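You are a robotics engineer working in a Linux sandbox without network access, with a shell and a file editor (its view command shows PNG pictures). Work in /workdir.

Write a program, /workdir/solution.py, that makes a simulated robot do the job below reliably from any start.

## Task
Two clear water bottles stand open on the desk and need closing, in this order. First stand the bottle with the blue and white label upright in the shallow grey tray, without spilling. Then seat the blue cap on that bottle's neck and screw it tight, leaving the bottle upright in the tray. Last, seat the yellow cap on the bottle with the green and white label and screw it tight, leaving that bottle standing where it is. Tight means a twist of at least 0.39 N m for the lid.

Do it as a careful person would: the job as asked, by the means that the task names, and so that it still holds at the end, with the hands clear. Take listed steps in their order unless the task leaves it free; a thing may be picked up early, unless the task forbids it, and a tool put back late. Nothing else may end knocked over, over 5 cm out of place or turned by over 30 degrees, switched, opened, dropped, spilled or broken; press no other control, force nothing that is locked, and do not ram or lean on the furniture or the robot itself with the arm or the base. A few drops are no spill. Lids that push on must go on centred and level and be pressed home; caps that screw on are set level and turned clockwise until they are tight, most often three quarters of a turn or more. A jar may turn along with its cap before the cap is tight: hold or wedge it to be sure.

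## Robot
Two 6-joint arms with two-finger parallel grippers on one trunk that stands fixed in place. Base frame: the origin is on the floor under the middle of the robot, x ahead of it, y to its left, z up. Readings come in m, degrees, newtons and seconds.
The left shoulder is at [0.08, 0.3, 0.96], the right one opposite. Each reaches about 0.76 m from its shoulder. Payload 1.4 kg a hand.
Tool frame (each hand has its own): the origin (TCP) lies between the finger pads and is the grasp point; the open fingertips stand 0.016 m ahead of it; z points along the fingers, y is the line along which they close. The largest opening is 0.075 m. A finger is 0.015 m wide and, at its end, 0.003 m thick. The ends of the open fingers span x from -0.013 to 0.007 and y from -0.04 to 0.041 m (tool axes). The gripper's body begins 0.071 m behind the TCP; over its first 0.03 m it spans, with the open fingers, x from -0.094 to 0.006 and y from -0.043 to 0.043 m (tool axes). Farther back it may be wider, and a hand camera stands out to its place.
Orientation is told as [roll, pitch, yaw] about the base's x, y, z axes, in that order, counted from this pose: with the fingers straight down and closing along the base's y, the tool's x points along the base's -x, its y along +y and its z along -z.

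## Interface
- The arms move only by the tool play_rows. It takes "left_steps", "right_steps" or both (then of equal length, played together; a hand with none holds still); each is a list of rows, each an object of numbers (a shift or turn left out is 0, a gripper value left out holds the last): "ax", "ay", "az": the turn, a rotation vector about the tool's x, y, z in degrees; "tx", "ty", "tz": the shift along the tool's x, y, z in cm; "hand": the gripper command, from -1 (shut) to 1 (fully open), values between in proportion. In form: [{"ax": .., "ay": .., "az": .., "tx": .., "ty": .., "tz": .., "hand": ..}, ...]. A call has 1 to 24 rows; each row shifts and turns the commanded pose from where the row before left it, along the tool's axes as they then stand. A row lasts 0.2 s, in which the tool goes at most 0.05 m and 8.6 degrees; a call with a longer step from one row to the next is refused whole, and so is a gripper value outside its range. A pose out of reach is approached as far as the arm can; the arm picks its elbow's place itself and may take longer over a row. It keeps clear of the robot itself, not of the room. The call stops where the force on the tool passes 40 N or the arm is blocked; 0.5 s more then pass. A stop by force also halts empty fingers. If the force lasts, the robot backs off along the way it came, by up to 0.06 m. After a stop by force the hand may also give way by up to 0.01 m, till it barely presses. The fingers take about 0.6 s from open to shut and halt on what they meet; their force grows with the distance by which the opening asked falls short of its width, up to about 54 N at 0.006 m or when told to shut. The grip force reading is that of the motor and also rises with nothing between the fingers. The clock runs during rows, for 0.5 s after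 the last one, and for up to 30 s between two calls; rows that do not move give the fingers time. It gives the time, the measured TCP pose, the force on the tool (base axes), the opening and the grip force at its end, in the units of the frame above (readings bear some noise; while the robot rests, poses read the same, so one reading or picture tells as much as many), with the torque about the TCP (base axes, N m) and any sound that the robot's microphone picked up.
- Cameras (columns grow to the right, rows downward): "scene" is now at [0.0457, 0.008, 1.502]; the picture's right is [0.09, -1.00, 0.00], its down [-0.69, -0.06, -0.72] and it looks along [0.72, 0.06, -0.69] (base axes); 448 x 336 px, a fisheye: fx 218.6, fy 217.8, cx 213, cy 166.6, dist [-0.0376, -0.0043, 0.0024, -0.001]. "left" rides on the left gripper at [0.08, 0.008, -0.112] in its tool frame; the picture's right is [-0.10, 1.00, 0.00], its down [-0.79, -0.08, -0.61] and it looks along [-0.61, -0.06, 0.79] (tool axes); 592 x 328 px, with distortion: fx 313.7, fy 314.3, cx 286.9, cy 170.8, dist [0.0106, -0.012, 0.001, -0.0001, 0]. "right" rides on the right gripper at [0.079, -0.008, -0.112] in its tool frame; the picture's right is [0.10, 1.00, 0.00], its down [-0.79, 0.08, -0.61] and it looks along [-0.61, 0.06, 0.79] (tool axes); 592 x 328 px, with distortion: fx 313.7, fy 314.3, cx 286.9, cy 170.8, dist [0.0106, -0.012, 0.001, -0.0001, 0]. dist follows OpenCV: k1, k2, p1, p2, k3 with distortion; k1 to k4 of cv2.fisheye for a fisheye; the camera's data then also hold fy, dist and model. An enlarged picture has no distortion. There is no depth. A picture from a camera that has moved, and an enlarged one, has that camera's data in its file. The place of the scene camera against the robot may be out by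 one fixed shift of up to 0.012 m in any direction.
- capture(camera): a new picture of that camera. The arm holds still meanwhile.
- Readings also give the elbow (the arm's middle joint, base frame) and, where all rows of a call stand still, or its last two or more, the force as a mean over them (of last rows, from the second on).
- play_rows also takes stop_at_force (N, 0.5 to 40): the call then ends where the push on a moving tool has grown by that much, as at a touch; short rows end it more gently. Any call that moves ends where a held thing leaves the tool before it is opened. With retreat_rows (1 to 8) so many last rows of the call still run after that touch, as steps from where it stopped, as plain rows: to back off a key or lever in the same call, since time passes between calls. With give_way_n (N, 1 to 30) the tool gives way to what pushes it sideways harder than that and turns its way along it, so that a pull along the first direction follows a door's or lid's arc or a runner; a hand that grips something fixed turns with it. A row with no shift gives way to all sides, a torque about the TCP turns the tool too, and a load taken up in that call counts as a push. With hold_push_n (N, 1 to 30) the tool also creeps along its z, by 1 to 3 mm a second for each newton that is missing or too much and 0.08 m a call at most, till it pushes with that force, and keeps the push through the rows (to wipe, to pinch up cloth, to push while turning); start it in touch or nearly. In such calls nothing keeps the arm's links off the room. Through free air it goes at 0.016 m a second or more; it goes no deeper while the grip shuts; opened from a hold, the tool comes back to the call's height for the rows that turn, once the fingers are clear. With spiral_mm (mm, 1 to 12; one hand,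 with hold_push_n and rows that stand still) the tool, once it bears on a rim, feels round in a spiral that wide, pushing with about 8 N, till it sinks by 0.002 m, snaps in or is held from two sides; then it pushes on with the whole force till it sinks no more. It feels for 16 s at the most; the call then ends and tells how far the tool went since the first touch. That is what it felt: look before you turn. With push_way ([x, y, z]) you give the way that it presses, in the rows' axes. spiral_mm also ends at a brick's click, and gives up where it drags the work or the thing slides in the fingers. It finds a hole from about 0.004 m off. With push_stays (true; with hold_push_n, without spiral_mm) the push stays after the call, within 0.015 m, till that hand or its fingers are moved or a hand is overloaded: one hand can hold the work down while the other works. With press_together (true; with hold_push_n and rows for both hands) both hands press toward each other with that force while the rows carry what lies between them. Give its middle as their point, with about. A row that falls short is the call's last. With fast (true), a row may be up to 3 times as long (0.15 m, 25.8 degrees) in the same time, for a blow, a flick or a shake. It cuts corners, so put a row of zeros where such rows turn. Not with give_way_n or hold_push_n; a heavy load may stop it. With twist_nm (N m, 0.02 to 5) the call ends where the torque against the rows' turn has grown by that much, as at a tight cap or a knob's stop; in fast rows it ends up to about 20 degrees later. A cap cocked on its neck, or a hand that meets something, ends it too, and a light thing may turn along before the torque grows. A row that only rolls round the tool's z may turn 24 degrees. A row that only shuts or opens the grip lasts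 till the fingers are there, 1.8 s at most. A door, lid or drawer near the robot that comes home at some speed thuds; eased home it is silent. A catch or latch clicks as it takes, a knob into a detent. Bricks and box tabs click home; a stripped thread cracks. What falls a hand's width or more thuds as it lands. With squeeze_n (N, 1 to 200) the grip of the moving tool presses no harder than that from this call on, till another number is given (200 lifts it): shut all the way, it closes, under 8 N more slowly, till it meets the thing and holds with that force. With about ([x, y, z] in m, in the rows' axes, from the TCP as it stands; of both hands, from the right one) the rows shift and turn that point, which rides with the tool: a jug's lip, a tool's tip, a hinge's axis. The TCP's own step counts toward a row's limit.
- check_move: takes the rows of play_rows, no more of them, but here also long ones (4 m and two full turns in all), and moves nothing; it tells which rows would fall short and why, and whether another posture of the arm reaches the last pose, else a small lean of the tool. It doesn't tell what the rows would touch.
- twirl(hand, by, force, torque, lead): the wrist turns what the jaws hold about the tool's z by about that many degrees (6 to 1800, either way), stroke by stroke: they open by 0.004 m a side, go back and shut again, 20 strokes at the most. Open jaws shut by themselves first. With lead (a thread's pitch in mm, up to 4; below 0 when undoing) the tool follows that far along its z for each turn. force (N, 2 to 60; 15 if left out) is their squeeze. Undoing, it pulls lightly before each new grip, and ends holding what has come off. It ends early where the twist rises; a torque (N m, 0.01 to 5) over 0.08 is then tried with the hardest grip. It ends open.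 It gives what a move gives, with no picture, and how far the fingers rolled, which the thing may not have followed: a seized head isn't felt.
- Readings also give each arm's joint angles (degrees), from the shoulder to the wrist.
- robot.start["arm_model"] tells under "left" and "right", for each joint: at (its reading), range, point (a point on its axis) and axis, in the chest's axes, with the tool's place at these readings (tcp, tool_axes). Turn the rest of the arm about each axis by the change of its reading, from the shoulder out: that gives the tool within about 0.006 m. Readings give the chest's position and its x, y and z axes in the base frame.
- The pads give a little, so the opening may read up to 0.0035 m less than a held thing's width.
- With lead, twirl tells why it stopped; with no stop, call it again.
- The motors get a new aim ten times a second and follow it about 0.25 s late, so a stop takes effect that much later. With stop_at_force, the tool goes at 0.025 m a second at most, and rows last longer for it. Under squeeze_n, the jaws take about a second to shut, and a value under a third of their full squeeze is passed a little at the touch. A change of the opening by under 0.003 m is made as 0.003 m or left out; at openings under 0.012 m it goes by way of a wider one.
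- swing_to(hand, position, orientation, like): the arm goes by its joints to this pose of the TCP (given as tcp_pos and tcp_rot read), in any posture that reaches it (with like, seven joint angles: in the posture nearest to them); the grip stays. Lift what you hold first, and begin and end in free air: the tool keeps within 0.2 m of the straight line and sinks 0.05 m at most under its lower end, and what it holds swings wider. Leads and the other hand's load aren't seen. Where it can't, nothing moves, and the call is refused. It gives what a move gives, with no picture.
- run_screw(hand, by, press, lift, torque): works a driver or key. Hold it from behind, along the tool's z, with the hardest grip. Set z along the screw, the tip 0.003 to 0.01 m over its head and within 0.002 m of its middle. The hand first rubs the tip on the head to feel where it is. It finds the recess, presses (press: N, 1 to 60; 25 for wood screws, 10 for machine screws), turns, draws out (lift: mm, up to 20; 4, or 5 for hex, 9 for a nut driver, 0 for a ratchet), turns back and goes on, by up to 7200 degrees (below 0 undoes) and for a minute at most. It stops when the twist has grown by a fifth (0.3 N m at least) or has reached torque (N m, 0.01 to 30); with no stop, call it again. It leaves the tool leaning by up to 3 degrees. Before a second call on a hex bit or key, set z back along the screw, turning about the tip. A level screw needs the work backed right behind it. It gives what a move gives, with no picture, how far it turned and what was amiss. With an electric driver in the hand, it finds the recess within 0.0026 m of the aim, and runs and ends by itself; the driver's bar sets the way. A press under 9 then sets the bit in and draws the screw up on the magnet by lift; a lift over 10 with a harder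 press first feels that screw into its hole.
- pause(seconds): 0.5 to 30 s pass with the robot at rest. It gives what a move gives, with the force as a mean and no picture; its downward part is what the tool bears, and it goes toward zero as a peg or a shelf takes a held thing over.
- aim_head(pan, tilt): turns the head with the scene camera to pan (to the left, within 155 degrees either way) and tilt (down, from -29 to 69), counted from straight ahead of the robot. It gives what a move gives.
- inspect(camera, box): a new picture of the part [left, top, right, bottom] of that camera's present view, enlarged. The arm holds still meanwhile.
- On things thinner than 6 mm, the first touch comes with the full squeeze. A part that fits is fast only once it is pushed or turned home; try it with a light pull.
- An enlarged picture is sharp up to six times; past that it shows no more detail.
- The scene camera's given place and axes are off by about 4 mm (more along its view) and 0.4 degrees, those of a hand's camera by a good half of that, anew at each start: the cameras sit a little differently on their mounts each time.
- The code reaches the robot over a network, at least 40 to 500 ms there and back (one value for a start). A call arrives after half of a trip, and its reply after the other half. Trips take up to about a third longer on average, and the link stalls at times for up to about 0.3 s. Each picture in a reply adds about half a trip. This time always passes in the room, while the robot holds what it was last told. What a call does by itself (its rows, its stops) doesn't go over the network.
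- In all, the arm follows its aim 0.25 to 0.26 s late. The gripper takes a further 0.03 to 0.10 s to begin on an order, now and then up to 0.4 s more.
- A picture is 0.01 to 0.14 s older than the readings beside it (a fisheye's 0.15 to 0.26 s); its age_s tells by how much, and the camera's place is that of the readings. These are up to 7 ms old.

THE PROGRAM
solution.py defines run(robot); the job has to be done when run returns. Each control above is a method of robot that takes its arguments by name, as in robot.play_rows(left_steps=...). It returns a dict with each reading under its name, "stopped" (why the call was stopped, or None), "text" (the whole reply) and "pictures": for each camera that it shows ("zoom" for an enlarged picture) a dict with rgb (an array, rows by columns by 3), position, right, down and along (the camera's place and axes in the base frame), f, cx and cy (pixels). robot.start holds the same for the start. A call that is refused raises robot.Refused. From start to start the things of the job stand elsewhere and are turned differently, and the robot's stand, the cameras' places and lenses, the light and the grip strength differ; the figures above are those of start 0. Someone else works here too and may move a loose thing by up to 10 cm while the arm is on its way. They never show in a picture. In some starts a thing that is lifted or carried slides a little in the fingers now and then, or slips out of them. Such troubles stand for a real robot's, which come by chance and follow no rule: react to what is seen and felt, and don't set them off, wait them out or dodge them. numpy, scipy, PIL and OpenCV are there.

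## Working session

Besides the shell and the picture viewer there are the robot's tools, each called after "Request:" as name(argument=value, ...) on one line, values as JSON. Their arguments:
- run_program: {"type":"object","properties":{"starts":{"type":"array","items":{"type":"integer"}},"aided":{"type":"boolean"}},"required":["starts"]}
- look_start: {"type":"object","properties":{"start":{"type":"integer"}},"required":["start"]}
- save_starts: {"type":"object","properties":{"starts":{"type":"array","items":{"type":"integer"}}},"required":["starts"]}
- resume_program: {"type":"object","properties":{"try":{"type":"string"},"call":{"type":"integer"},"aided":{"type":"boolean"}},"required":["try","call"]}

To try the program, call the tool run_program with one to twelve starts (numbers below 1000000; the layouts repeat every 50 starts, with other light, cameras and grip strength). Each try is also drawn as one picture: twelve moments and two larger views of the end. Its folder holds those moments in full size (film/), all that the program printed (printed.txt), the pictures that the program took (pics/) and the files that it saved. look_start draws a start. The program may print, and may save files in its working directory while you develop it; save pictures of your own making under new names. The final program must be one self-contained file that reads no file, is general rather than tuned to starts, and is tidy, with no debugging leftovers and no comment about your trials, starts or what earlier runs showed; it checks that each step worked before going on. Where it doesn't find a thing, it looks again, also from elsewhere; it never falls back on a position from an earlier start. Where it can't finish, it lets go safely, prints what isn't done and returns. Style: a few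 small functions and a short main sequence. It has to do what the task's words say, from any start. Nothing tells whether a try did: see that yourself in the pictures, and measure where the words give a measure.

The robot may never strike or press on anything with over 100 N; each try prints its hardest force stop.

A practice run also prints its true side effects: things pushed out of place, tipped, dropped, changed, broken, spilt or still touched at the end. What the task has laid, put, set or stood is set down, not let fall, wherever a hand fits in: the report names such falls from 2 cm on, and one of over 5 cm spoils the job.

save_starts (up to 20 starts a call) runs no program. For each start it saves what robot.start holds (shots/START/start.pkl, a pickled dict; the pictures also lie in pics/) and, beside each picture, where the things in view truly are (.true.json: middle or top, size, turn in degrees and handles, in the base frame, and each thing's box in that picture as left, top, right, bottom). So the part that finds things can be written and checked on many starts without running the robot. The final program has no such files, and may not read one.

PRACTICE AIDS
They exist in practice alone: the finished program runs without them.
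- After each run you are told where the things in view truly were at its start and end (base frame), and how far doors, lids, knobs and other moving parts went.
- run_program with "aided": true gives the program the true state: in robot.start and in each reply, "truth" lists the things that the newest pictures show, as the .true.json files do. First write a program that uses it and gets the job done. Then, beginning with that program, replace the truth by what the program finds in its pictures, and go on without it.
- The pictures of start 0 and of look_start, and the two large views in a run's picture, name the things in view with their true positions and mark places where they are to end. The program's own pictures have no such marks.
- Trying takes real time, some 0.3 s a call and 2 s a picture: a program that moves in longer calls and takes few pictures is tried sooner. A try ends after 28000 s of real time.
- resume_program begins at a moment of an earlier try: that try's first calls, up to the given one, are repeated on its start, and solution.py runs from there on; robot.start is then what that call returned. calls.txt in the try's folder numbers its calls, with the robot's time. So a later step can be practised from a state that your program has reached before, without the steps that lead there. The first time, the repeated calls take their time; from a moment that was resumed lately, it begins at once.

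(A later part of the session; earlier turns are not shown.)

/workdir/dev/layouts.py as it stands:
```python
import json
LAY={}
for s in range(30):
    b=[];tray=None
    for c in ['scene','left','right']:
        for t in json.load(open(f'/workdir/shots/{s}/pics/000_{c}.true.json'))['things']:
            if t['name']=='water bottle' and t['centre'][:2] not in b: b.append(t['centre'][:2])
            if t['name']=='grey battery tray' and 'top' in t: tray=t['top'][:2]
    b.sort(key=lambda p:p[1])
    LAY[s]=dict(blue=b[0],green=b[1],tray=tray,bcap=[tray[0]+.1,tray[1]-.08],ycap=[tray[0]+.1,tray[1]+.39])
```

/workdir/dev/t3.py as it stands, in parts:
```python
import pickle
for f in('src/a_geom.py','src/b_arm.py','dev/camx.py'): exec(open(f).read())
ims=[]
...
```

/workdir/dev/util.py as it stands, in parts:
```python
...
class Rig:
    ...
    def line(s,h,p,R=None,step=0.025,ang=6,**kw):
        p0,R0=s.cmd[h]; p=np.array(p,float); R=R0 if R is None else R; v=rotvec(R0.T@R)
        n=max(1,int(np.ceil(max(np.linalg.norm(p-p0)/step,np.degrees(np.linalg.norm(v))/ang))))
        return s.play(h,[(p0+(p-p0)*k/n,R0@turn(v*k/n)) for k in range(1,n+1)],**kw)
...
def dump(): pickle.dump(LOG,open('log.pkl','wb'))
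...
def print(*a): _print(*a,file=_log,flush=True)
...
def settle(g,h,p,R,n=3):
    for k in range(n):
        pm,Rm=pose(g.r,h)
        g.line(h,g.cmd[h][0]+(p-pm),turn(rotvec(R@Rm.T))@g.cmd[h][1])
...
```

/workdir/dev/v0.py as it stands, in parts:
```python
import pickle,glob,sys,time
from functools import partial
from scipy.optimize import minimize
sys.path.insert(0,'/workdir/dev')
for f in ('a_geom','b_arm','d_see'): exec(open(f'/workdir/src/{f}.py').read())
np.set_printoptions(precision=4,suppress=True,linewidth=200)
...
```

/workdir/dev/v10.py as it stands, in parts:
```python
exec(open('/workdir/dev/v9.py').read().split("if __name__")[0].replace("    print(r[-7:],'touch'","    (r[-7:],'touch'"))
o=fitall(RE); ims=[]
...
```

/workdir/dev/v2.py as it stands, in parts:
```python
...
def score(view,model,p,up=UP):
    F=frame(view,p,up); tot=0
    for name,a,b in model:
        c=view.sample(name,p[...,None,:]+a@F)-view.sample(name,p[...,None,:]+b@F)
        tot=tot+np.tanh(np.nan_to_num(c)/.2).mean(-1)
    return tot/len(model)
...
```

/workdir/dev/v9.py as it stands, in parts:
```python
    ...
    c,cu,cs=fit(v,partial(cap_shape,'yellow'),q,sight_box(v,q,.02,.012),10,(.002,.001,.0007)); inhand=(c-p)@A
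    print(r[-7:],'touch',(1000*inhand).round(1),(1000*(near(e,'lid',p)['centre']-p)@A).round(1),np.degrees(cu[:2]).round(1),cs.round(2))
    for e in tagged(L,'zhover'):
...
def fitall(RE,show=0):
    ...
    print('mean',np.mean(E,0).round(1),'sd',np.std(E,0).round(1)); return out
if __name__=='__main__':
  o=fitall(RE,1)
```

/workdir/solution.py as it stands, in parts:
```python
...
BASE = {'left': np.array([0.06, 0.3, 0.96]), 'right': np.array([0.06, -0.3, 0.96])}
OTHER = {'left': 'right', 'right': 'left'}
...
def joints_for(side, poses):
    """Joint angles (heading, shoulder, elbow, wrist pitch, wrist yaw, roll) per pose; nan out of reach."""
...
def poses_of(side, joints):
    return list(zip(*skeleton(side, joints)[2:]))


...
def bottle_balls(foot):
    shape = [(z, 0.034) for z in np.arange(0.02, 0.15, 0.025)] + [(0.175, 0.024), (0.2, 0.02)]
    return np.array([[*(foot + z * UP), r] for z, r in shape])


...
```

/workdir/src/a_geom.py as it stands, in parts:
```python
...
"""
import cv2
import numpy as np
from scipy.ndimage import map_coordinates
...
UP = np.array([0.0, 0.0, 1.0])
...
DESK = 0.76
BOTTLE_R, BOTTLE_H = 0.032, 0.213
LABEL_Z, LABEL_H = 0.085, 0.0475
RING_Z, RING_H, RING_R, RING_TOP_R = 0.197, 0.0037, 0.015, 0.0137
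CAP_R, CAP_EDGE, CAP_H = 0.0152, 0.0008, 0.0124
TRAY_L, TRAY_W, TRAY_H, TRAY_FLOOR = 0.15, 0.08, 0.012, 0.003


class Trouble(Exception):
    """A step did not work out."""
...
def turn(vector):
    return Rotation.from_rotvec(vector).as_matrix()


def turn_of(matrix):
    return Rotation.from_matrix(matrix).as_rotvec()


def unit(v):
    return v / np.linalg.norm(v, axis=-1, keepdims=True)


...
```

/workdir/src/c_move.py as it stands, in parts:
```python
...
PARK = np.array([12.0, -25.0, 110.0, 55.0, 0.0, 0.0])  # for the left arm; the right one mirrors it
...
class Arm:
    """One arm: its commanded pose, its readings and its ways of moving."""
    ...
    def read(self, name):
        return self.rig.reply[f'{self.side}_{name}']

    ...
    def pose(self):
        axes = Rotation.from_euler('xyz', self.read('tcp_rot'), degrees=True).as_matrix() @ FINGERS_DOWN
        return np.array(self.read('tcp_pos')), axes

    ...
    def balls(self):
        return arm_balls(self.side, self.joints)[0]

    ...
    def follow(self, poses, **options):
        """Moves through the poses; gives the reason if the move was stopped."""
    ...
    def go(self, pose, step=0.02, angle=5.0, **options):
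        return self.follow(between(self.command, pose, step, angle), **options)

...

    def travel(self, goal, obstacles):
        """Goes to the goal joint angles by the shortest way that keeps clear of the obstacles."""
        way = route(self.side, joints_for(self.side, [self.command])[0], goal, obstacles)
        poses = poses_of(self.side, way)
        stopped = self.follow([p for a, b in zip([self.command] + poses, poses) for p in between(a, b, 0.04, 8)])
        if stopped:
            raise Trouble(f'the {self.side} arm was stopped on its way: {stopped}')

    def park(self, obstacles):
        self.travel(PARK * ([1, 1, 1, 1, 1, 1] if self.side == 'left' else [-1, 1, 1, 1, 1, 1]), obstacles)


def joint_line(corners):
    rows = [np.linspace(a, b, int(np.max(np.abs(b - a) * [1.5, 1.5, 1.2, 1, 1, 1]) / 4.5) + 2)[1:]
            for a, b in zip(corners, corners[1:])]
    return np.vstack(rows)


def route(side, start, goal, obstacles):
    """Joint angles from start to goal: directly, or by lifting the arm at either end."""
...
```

View /workdir/m.png

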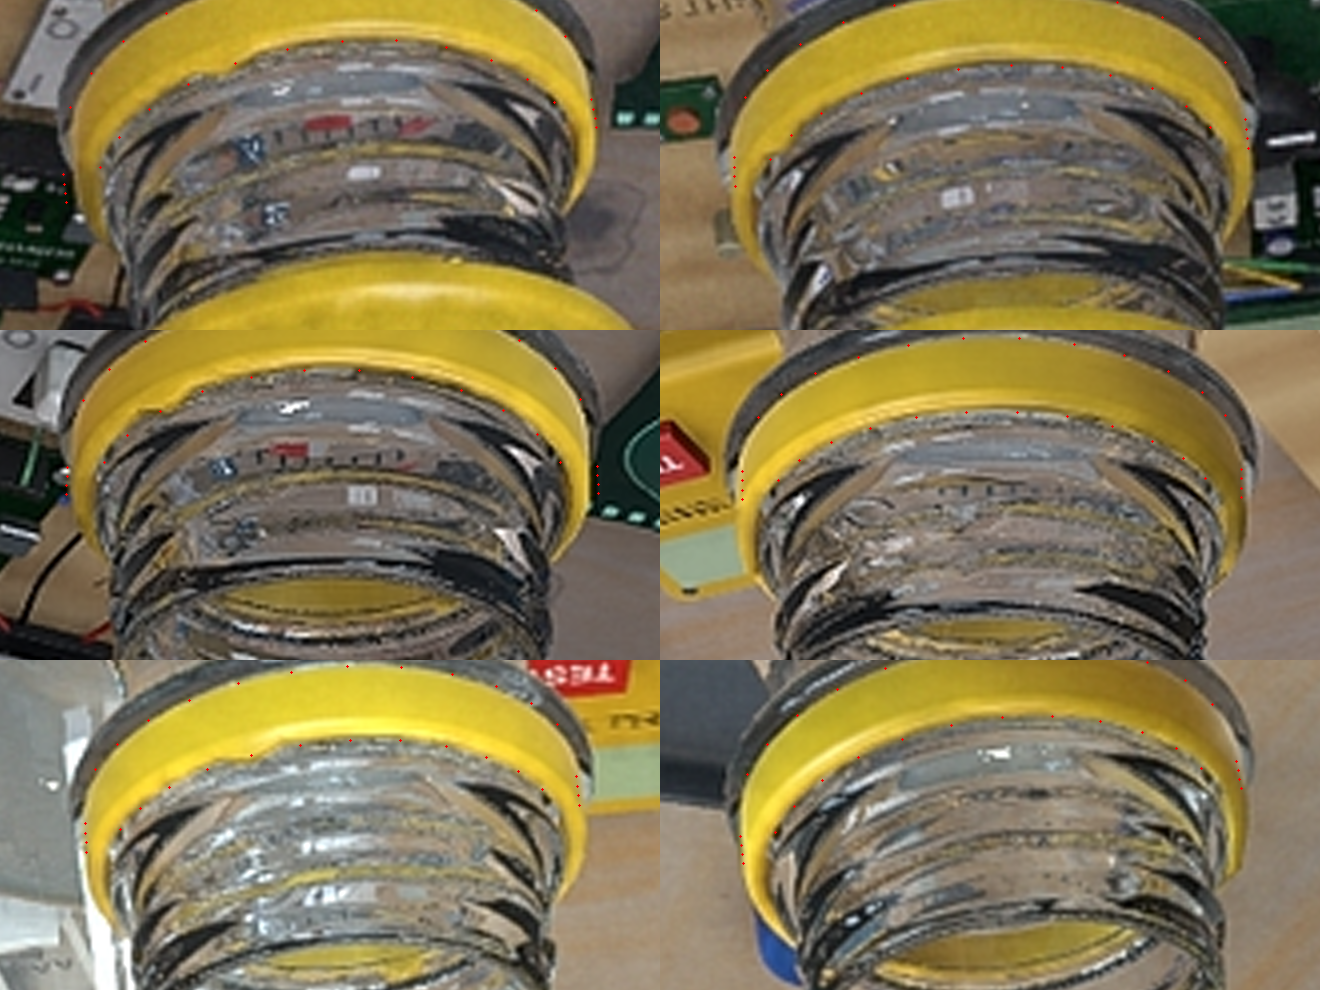

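```bash
cd /workdir && cat > dev/v11.py <<'E'
exec(open('/workdir/dev/v9.py').read().split("if __name__")[0].replace("    print(r[-7:],'touch'","    (r[-7:],'touch'"))
for c,lo in ((20,.05),(60,0),(60,.08),(150,0),(150,.06)):
    for it in items:
        r,g,b=cv2.split(cv2.GaussianBlur(it[6]['pic']['rgb'].astype(np.float32),(0,0),.7))
        it[1].maps['yellow']=(4+c/50)*np.maximum((np.minimum(r,g)-b)/(r+g+b+c),lo)
    print(c,lo); fitall(RE,(c,lo)==(60,.08))
E
python3 dev/v11.py
```

```text
20 0.05
mean [ 0.7  0.1 -4.1  2.6  0.6 53.8 62.9] sd [2.5 0.6 1.2 2.3 2.  3.6 1.9]
60 0
mean [ 1.5  0.1 -4.5  3.1  0.6 56.8 69.4] sd [2.3 0.6 1.1 2.2 1.6 4.3 2.5]
60 0.08
_start1 tool [ 0.2 -0.4 15.3] est [-1.5 -1.3 29.4] err [-2.5 -0.3 -2.6] cup [1.9 1.2] rup [4.1 1.6] 0 [0.73 0.29 0.45] [0.54 0.57 0.62]
_start1 tool [ 1.3 -0.8 16. ] est [-2.9  1.6 28.9] err [-4.3  1.9 -4.1] cup [ 9.7 -5.3] rup [2.7 2.5] 1 [0.44 0.06 0.32] [0.54 0.55 0.64]
_start1 tool [-0.  -1.2 15.1] est [ 5.   0.7 26.7] err [ 1.4  0.2 -5.3] cup [ 1.1 -0. ] rup [-2.3  2.4] 2 [0.65 0.45 0.2 ] [0.56 0.51 0.57]
start12 tool [-3.4 -0.3 17.5] est [ 3.8  6.2 19.7] err [ 0.8  0.7 -4.3] cup [-0.3 -2.3] rup [ 2.2 -1.5] 4 [0.69 0.34 0.5 ] [0.6  0.57 0.59]
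start12 tool [-3.4 -0.6 17.5] est [ 2.4  4.4 19.8] err [ 1.8 -0.  -3.2] cup [ 0.  -4.1] rup [ 0.9 -1.5] 4 [0.71 0.23 0.47] [0.55 0.58 0.62]
start12 tool [-4.1 -0.6 17. ] est [ 0.2  1.2 21.9] err [ 1.  -0.8 -3.1] cup [-0.5 -4.1] rup [ 2.3 -2.5] 3 [0.65 0.45 0.17] [0.53 0.55 0.55]
start25 tool [-2.7  0.5 18.2] est [ 0.4 11.  19.5] err [-4.1  2.3 -4.5] cup [-0.9 -4.1] rup [ 1.9 -1.2] 5 [0.71 0.3  0.45] [0.61 0.53 0.57]
start25 tool [-2.9 -0.1 18. ] est [-3.9  2.4 19.4] err [-1.7  0.1 -4.6] cup [-1.3 -3.6] rup [-0.3 -0.9] 3 [0.69 0.28 0.23] [0.58 0.5  0.55]
start25 tool [-2.9 -0.3 18. ] est [-2.2  0.2 20.8] err [-0.8  0.5 -2.2] cup [-2.4 -4.4] rup [ 2.7 -2.1] 1 [0.63 0.56 0.11] [0.57 0.52 0.52]
_start4 tool [ 2.7 -3.5 12.7] est [ 2.   0.6 21.5] err [ 5.1 -0.2 -5.5] cup [-4.9  3.1] rup [-0.1  2.1] 2 [0.69 0.56 0.49] [0.59 0.53 0.61]
_start4 tool [ 3.  -3.2 12.9] est [-0.6 -0.6 24.5] err [ 2.4  0.3 -4.5] cup [-3.4  2.6] rup [2.4 2.3] 0 [0.59 0.37 0.45] [0.57 0.53 0.62]
_start4 tool [ 2.8 -3.1 12.8] est [-0.5 -2.1 20.7] err [ 0.8 -0.3 -3.3] cup [-2.3  3.2] rup [2.7 1.2] 2 [0.65 0.16 0.4 ] [0.53 0.52 0.57]
_start5 tool [-3.4 -0.2 15.5] est [ 0.2 -6.4 36.8] err [-2.2 -0.6 -2.2] cup [3.9 1.8] rup [7.3 0.4] 1 [0.76 0.27 0.45] [0.65 0.61 0.64]
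_start5 tool [-3.2 -0.9 15.5] est [ 3.5 -5.7 35.3] err [-1.1 -0.4 -3.7] cup [3.5 1.1] rup [4.  2.1] 1 [0.73 0.23 0.31] [0.65 0.6  0.66]
_start5 tool [-3.5 -1.2 15.4] est [ 4.5 -1.5 34.5] err [-1.7 -0.6 -3.5] cup [3.9 1.8] rup [1.3 4.2] 3 [0.69 0.41 0.21] [0.57 0.59 0.59]
_start7 tool [-0.1  3.5 12.8] est [ 0.8  0.8 27.2] err [-1.9  0.3 -1.8] cup [-0.  -2.6] rup [ 3. -3.] 1 [0.7  0.55 0.3 ] [0.59 0.53 0.57]
_start7 tool [-0.3  2.8 12.6] est [-0.6  0.4 26.5] err [-2.5  0.5 -1.5] cup [ 1.1 -3.4] rup [ 3.3 -3.6] 0 [0.72 0.32 0.35] [0.57 0.56 0.63]
_start7 tool [-0.3  2.6 12.6] est [-2.2 -1.  30.1] err [-2.6 -0.1 -1.9] cup [ 1.3 -2.3] rup [ 5.3 -4. ] 1 [0.7  0.2  0.28] [0.53 0.55 0.55]
mean [-0.7  0.2 -3.4  1.8  1.1 45.  57.2] sd [2.4 0.8 1.2 3.2 2.3 6.3 2.8]
150 0
mean [ 1.7  0.1 -4.7  2.7  0.5 56.9 73.8] sd [2.3 0.6 1.1 2.2 1.6 5.3 3.2]
150 0.06
mean [-0.5  0.3 -3.9  0.2  1.3 44.7 63.4] sd [2.5 1.  1.2 4.1 2.1 8.  3.9]
```

```bash
cd /workdir && python3 - <<'E'
import sys; sys.path.insert(0,'dev')
from layouts import LAY
import numpy as np,cv2
W=np.full((5*230,6*220,3),255,np.uint8)
for s,l in LAY.items():
    o=np.array([(s%6)*220+110,(s//6)*230+215]); k=250
    P=lambda p:tuple((o+[-p[1]*k,-p[0]*k]).astype(int).tolist())
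    t=np.array(l['tray']); cv2.rectangle(W,P(t+[.075,.04]),P(t-[.075,.04]),(90,90,90),1)
    cv2.line(W,P([t[0]-.09,.42]),P([t[0]-.09,-.42]),(0,120,200)); cv2.line(W,P([t[0]+.18,.42]),P([t[0]+.18,-.42]),(200,200,200))
    for n,c,r in (('blue',(255,0,0),8),('green',(0,160,0),8),('bcap',(255,0,0),4),('ycap',(0,200,230),4)): cv2.circle(W,P(l[n]),r,c,-1)
    for y in (.3,-.3): cv2.circle(W,P([.06,y]),5,(0,0,0),-1)
    cv2.putText(W,str(s),P([.2,.03]),0,.5,(0,0,0))
cv2.imwrite('m.png',W)
E
```

```text
(no output)
```

View /workdir/m.png

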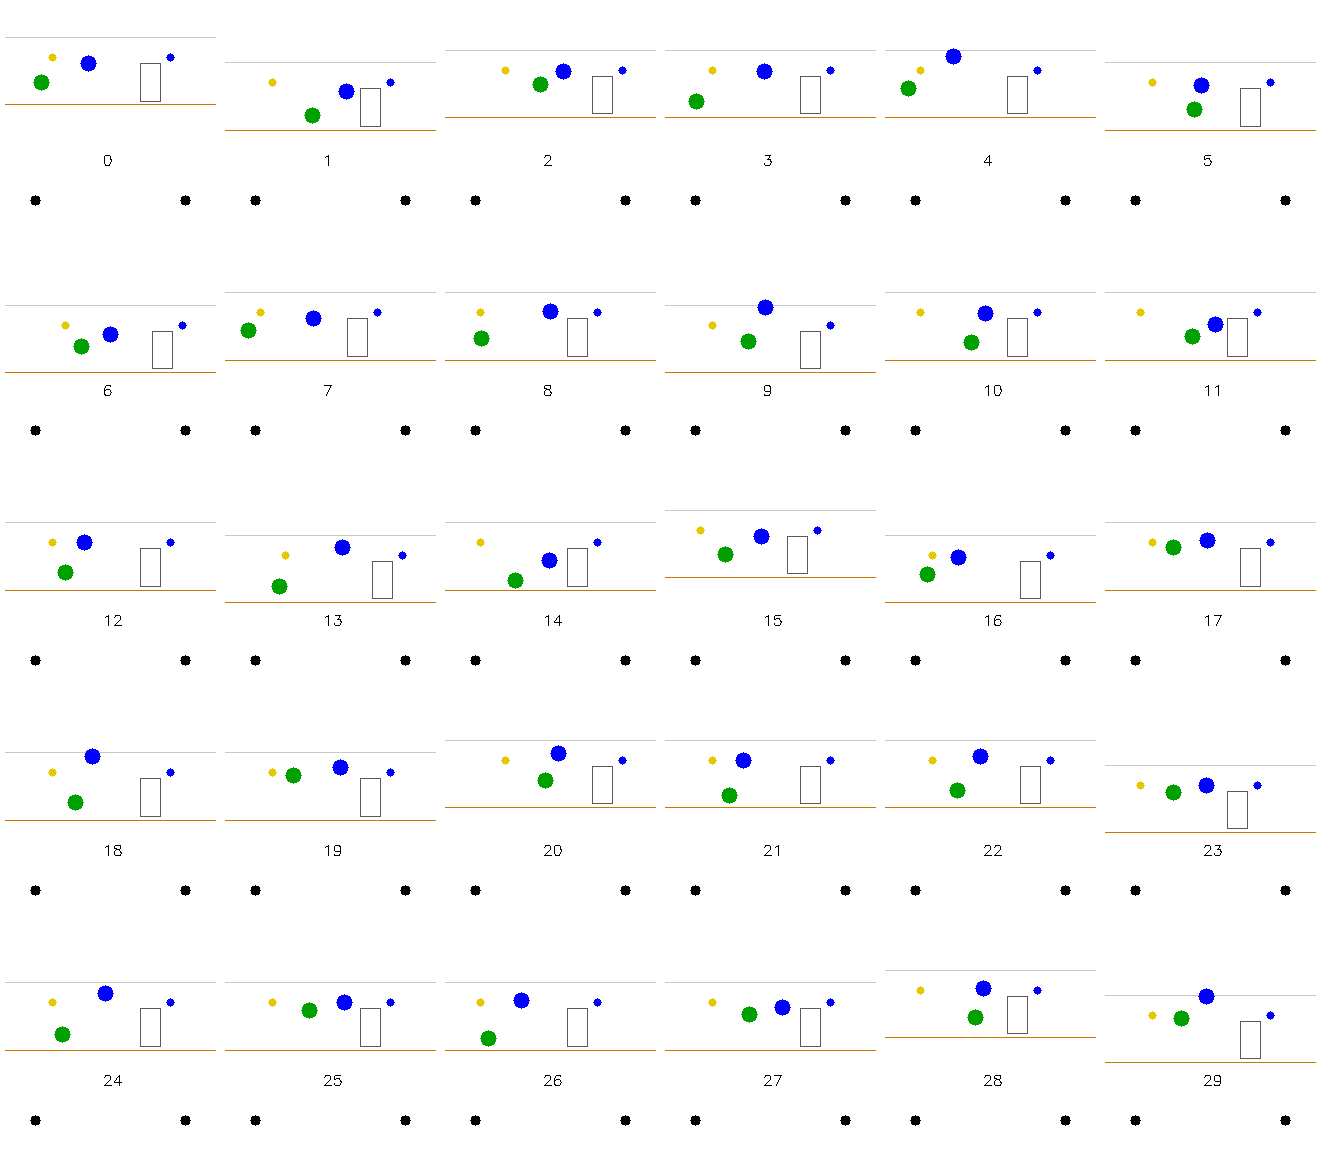

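```bash
cd /workdir && python3 - <<'E'
s=open('src/a_geom.py').read()
s=s.replace("LABEL_Z, LABEL_H = 0.085,","LABEL_Z, LABEL_H = 0.0895,").replace("= 0.197, 0.0037","= 0.2015, 0.0037")
s=s.replace("import cv2\n","from functools import partial\n\nimport cv2\n")
s+='''

def righting(up):
    """The turn that makes a direction point straight up."""
    return turn(np.cross(up, UP))
'''
open('src/a_geom.py','w').write(s)
E
cat > src/d_see.py <<'E'


# ---------------------------------------------------------------- seeing

COARSE, FINE = (0.003, 0.0015, 0.0008), (0.002, 0.001, 0.0004)


def camera_pose(picture):
    axes = np.array([picture[k] for k in ('right', 'down', 'along')], float).T
    return np.array(picture['position'], float), Rotation.from_matrix(axes).as_matrix()


class View:
    """An undistorted picture with its camera, as maps of how blue, yellow, green, white or dark grey it is."""

    def __init__(self, picture):
        self.position, self.axes = camera_pose(picture)
        self.f, self.centre = picture['f'], np.array([picture['cx'], picture['cy']])
        r, g, b = cv2.split(cv2.GaussianBlur(picture['rgb'].astype(np.float32), (0, 0), 0.7))
        total = r + g + b + 80
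        self.maps = {'blue': 5 * np.maximum(b - r, 0) / total,
                     'yellow': 5.5 * np.maximum(np.minimum(r, g) - b, 0) / total,
                     'green': 10 * np.maximum(g - np.maximum(r, b), 0) / total,
                     'white': 1.5 * np.log(np.minimum(np.minimum(r, g), b) + 30),
                     'grey': -1.5 * np.log(r + 30)}

    def pixels(self, points):
        p = (points - self.position) @ self.axes
        return self.centre + self.f * p[..., :2] / np.maximum(p[..., 2:], 1e-3)

    def sample(self, tone, points):
        return map_coordinates(self.maps[tone], np.moveaxis(self.pixels(points), -1, 0)[::-1], order=1, cval=np.nan)

    def facing(self, places, ups):
        """For each place, axes (rows) that point towards the camera, sideways and up."""
        side = unit(np.cross(ups, self.position - places))
        return np.stack([np.cross(side, ups), side, np.broadcast_to(ups, side.shape)], axis=1)

    def match(self, shape, places, axes):
        """Per place and edge of the shape: how well the picture shows that edge there (-1 to 1)."""
        edges = [self.sample(tone, places[:, None] + a @ axes) - self.sample(tone, places[:, None] + b @ axes)
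                 for tone, a, b in shape]
        return np.column_stack([np.tanh(np.nan_to_num(edge)).mean(axis=1) for edge in edges])

    def box(self, place, depth, across):
        """Half edges of a box that is so deep along the line of sight to a place, and so wide across it."""
        along = unit(place - self.position)
        side = unit(np.cross(along, UP))
        return np.array([depth * along, across * side, across * np.cross(along, side)])


# A shape is a list of edges (tone, points just inside, points just outside), `reach` off the true edge.
# Round shapes are told in the axes that face the camera.

def arc(radius, height, first=-65, last=65, count=12):
    a = np.radians(np.linspace(first, last, count))
    return np.c_[radius * np.cos(a), radius * np.sin(a), np.full(count, height)]


def flanks(radius, low, high):
    return np.vstack([arc(radius, z, -84, 84, 2) for z in np.linspace(low, high, 4)])


def cap_shape(tone, reach):
    top, side, r = CAP_H / 2, CAP_H / 2 - 0.003, CAP_R - CAP_EDGE
    return [(tone, arc(r - reach, reach - top), arc(r + reach, -reach - top)),
            (tone, arc(r - reach, top - reach, 120, 240), arc(r + reach, top + reach, 120, 240)),
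            (tone, flanks(CAP_R - reach, -side, side), flanks(CAP_R + reach, -side, side))]


def ring_shape(tone, reach):
    inward, top = min(reach, RING_H / 2), RING_H / 2
    return [(tone, arc(RING_R - inward / 2, inward - top), arc(RING_R + reach / 2, -reach - top)),
            (tone, arc(RING_TOP_R + inward / 2, top - inward), arc(RING_TOP_R - reach / 2, top + reach)),
            (tone, flanks(RING_R - inward, -top / 2, top / 2), flanks(RING_R + reach, -top / 2, top / 2))]


def label_shape(tone, reach):
    low, high = -LABEL_H / 2, LABEL_H / 2
    return [(tone, arc(BOTTLE_R, low + reach), arc(BOTTLE_R, low - reach)),
            ('white', arc(BOTTLE_R, high - reach), arc(BOTTLE_R, high + reach)),
            ('white', flanks(BOTTLE_R - reach, 0, high - 0.003), flanks(BOTTLE_R + reach, 0, high - 0.003))]


def bottle_shape(label, reach):
    """The label, which is its middle, and the ring below the neck."""
    rise = (RING_Z - LABEL_Z) * UP
    ring = ring_shape(CAP_OF[label], reach)
    return label_shape(label, reach) + [(tone, a + rise, b + rise) for tone, a, b in (ring[0], ring[2])]


def tray_shape(towards, reach):
    """The tray's outline: the foot of the walls that face the camera, and the top of the others."""
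    edges = []
    for out, along in (([1, 0, 0], [0, 1, 0]), ([0, 1, 0], [1, 0, 0])):
        half = np.array([TRAY_L, TRAY_W, 0]) / 2
        for way in np.array([out, np.negative(out)]):
            line = way * half + np.linspace(-0.8, 0.8, 12)[:, None] * half * along
            line[:, 2] = 0 if towards @ way > 0 else TRAY_H
            edges.append(('grey', line - reach * way, line + reach * way))
    return edges


def evolve(score, size, reaches, count=120):
    """The point of the cube ±1 that scores best, by differential evolution with ever finer edges."""
    rng = np.random.default_rng(0)
    crowd = rng.uniform(-1, 1, (6000, size))
    crowd = crowd[np.argsort(-score(crowd, reaches[0]))[:count]]
    for reach, rounds in zip(reaches, (8, 15, 60)):
        scores = score(crowd, reach)
        for _ in range(rounds):
            lead = crowd[rng.choice(np.argsort(-scores)[:count // 6], count)]
            a, b = crowd[rng.integers(count, size=(2, count))]
            young = np.clip(crowd + rng.uniform(0.3, 0.9, (count, 1)) * (lead - crowd + a - b), -1, 1)
            trial = score(young, reach)
            crowd[trial > scores] = young[trial > scores]
            scores = np.maximum(trial, scores)
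    return crowd[np.argmax(scores)]


def fit(view, shape, place, box, tilt, reaches):
    """Middle, axis and edge qualities of a round shape within a box round a place, tilted by up to `tilt`."""
    def poses(x):
        places = place + x[:, :3] @ box
        return places, view.facing(places, unit(UP + np.radians(tilt) * x[:, 3:] @ np.eye(3)[:2]))

    best = poses(evolve(lambda x, reach: view.match(shape(reach), *poses(x)).mean(axis=1), 5, reaches)[None])
    return best[0][0], best[1][0, 2], view.match(shape(reaches[-1]), *best)[0]


def fit_tray(view, place, spread):
    """Middle, lengthwise direction and edge qualities of the tray near a place."""
    def poses(x):
        return place + x * [spread, spread, 0], turn(-0.6 * x[:, 2:] * UP)

    shape = partial(tray_shape, view.position - place)
    best = poses(evolve(lambda x, reach: view.match(shape(reach), *poses(x)).mean(axis=1), 3, COARSE)[None])
    return best[0][0], best[1][0, 0], view.match(shape(COARSE[-1]), *best)[0]
E
python3 - <<'E'
s=open('/workdir/src/a_geom.py').read()
s=s.replace("TRAY_L, TRAY_W, TRAY_H, TRAY_FLOOR = 0.15, 0.08, 0.012, 0.003\n","TRAY_L, TRAY_W, TRAY_H, TRAY_FLOOR = 0.15, 0.08, 0.012, 0.003\nCAP_OF = {'blue': 'blue', 'green': 'yellow'}  # by the colour of the label\n")
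open('/workdir/src/a_geom.py','w').write(s)
E
cat > src/e_rig.py <<'E'


# ---------------------------------------------------------------- the robot and what it knows of the desk

TILES = [(0.5, y, DESK + 0.04) for y in (-0.3, 0.0, 0.3)]


class Rig:
    """The robot with its arms and cameras, and where the bottles were last seen."""

    def __init__(self, robot):
        self.robot, self.reply = robot, robot.start
        self.arms = {side: Arm(self, side) for side in BASE}
        self.lenses = dict(robot.start['pictures'])
        self.mounts = {}
        for side, arm in self.arms.items():
            (p, axes), (position, camera) = arm.pose, camera_pose(self.lenses[side])
            self.mounts[side] = (position - p) @ axes, axes.T @ camera
        self.feet = {}

    def unfold(self):
        """Lifts both arms straight up, parks them and turns the head to the desk."""
        for arm in self.arms.values():
            arm.follow(poses_of(arm.side, joint_line([arm.joints, arm.joints + [0, -35, 0, 0, 0, 0]])))
            arm.park()
        self.reply = self.robot.aim_head(pan=0, tilt=52)
        self.reply = self.robot.pause(seconds=1.5)
        self.lenses['scene'] = self.robot.capture(camera='scene')['pictures']['scene']

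    def obstacles(self, side, but=None):
        bottles = [bottle_balls(foot) for label, foot in self.feet.items() if label != but]
        return np.vstack(bottles + [self.arms[OTHER[side]].balls()])

    def look(self, camera, place, radius):
        """An enlarged picture of all that lies within a radius of a place."""
        lens = self.lenses[camera]
        if camera == 'scene':
            position, axes = camera_pose(lens)
            ray = unit((place - position) @ axes)
            bend = np.arccos(ray[2]) / max(np.hypot(*ray[:2]), 1e-9)
        else:
            (p, tool), mount = self.arms[camera].pose, self.mounts[camera]
            position, axes = p + tool @ mount[0], tool @ mount[1]
            ray = unit((place - position) @ axes)
            bend = 1 / max(ray[2], 0.1)
        size = np.array(lens['rgb'].shape[1::-1])
        half = np.clip(lens['f'] * radius / np.linalg.norm(place - position), 28, size.min() / 2)
        middle = np.clip([lens['cx'], lens['cy']] + lens['f'] * bend * ray[:2], half, size - half)
        box = np.r_[middle - half, middle + half].astype(int).tolist()
        return View(self.robot.inspect(camera=camera, box=box)['pictures']['zoom'])

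    def overview(self):
        return [self.look('scene', np.array(place), 0.24) for place in TILES]


def likely_places(views, shape, height, facing=True, count=3):
    """The few places, at a height over the desk, where the shape fits best."""
    grid = np.stack(np.meshgrid(np.arange(0.26, 0.78, 0.003), np.arange(-0.5, 0.5, 0.003), DESK + height), -1)
    grid = grid.reshape(-1, 3)
    scores = np.zeros(len(grid))
    for view in views:
        shown = np.all(np.abs(view.pixels(grid) / view.maps['blue'].shape[::-1] - 0.5) < 0.5, axis=1)
        edges = view.match(shape, grid[shown], view.facing(grid[shown], UP) if facing else np.eye(3))
        scores[shown] = np.maximum(scores[shown], edges.mean(axis=1) + edges.min(axis=1))
    places = []
    for _ in range(count):
        places.append(grid[np.argmax(scores)])
        scores[np.linalg.norm(grid - places[-1], axis=1) < 0.03] = 0
    return places
E
python3 - <<'E'
s=open('/workdir/src/c_move.py').read()
s=s.replace('''    def travel(self, goal, obstacles):
        """Goes to the goal joint angles by the shortest way that keeps clear of the obstacles."""
        way = route(self.side, joints_for(self.side, [self.command])[0], goal, obstacles)''','''    def settle(self, pose, tolerance=0.001):
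        """Brings the readings onto a pose nearby, by adding to the command what the soft joints leave out."""
        for _ in range(8):
            (p, axes), (aim, aim_axes) = self.pose, self.command
            miss, twist = pose[0] - p, pose[1] @ axes.T
            if np.linalg.norm(miss) < tolerance and np.linalg.norm(turn_of(twist)) < 15 * tolerance:
                return
            stopped = self.go((aim + miss, twist @ aim_axes), 0.01)
            if stopped or np.linalg.norm(self.command[0] - self.pose[0]) > 0.035:
                raise Trouble(f'the {self.side} hand met something')

    def travel(self, goal):
        """Goes to the goal joint angles by the shortest way that keeps clear of the bottles and the other arm."""
        way = route(self.side, joints_for(self.side, [self.command])[0], goal, self.rig.obstacles(self.side))''')
s=s.replace('''    def park(self, obstacles):
        self.travel(PARK * ([1, 1, 1, 1, 1, 1] if self.side == 'left' else [-1, 1, 1, 1, 1, 1]), obstacles)''','''    def park(self):
        self.travel(PARK * [1 if self.side == 'left' else -1, 1, 1, 1, 1, 1])''')
open('/workdir/src/c_move.py','w').write(s)
E
cat > dev/hooks.py <<'E'


# ================= practice logging (not part of the program)
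import pickle,sys,traceback
_log=open('log.txt','w'); LOG=[]; TAG=['']; LAST={}
np.set_printoptions(precision=4,suppress=True,linewidth=220)
def log(*a): print(*a,file=_log,flush=True)
def mm(v): return np.round(1000*np.asarray(v,float),1)
class Spy:
    def __init__(s,robot): s._r=robot; s.start=robot.start; s.Refused=robot.Refused; s.n=0; LAST['reply']=robot.start; LAST['spy']=s
    def __getattr__(s,name):
        f=getattr(s._r,name)
        def call(**k):
            r=f(**k); s.n+=1; LAST['clock']=r.get('clock',LAST.get('clock'))
            if 'left_tcp_pos' in r: LAST['reply']=r
            if r.get('pictures'):
                fr=sys._getframe(1); names=[]
                while fr and len(names)<4: names.append(fr.f_code.co_name); fr=fr.f_back
                LAST['truth']=r.get('truth')
                for key,pic in r['pictures'].items():
                    LOG.append(dict(tag=TAG[0] or '/'.join(n for n in names[::-1] if n not in('look','<listcomp>','run','_run')),n=s.n,cam=k.get('camera'),pic=pic,truth=r.get('truth'),read={a:b for a,b in LAST['reply'].items() if a not in('pictures','truth','text')}))
            else:
                extra=[l for l in r.get('text','').split('\n') if not l.startswith(('clock','left_','right_','chest','head'))]
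                if extra: log(f'  [{s.n}]',name,' | '.join(extra)[:330])
            return r
        return call
def true(name,p):
    ts=[t for t in (LAST.get('truth') or []) if t['name']==name and 'centre' in t]
    return min(ts,key=lambda t:np.linalg.norm(np.array(t['centre'])-p)) if ts else dict(centre=[np.nan]*3,tilt=-1,yaw=0,foot_top_z=[0,0])
def wrap(f):
    def g(robot):
        try: f(Spy(robot))
        except Exception: log(traceback.format_exc()); print('CRASH',traceback.format_exc()[-300:])
        finally: log('end clock',LAST.get('clock'),'calls',LAST['spy'].n); pickle.dump(LOG,open('log.pkl','wb'))
    return g
E
cat > dev/s1.py <<'E'
@wrap
def run(robot):
    g=Rig(robot); g.unfold(); TAG[0]='tile'; views=g.overview()
    for nm,shape,h,facing,rad in (('blue',partial(bottle_shape,'blue'),LABEL_Z,True,.12),('green',partial(bottle_shape,'green'),LABEL_Z,True,.12),('bcap',partial(cap_shape,'blue'),CAP_H/2,True,.05),('ycap',partial(cap_shape,'yellow'),CAP_H/2,True,.05),('tray',partial(tray_shape,np.array([-1,1,1.])),0,False,.11)):
        TAG[0]='z'+nm
        for p in likely_places(views,shape(.003),h,facing,2):
            g.look('scene',p+(.03*UP if h==LABEL_Z else 0),rad); LOG[-1]['place']=p
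E
cat > mk.sh <<'E'
#!/bin/bash
cd /workdir; cat src/[a-z]_*.py dev/hooks.py "$@" > solution.py; python3 -c "import ast;ast.parse(open('solution.py').read())"
E
chmod +x mk.sh; ./mk.sh dev/s1.py
```

```text
(no output)
```

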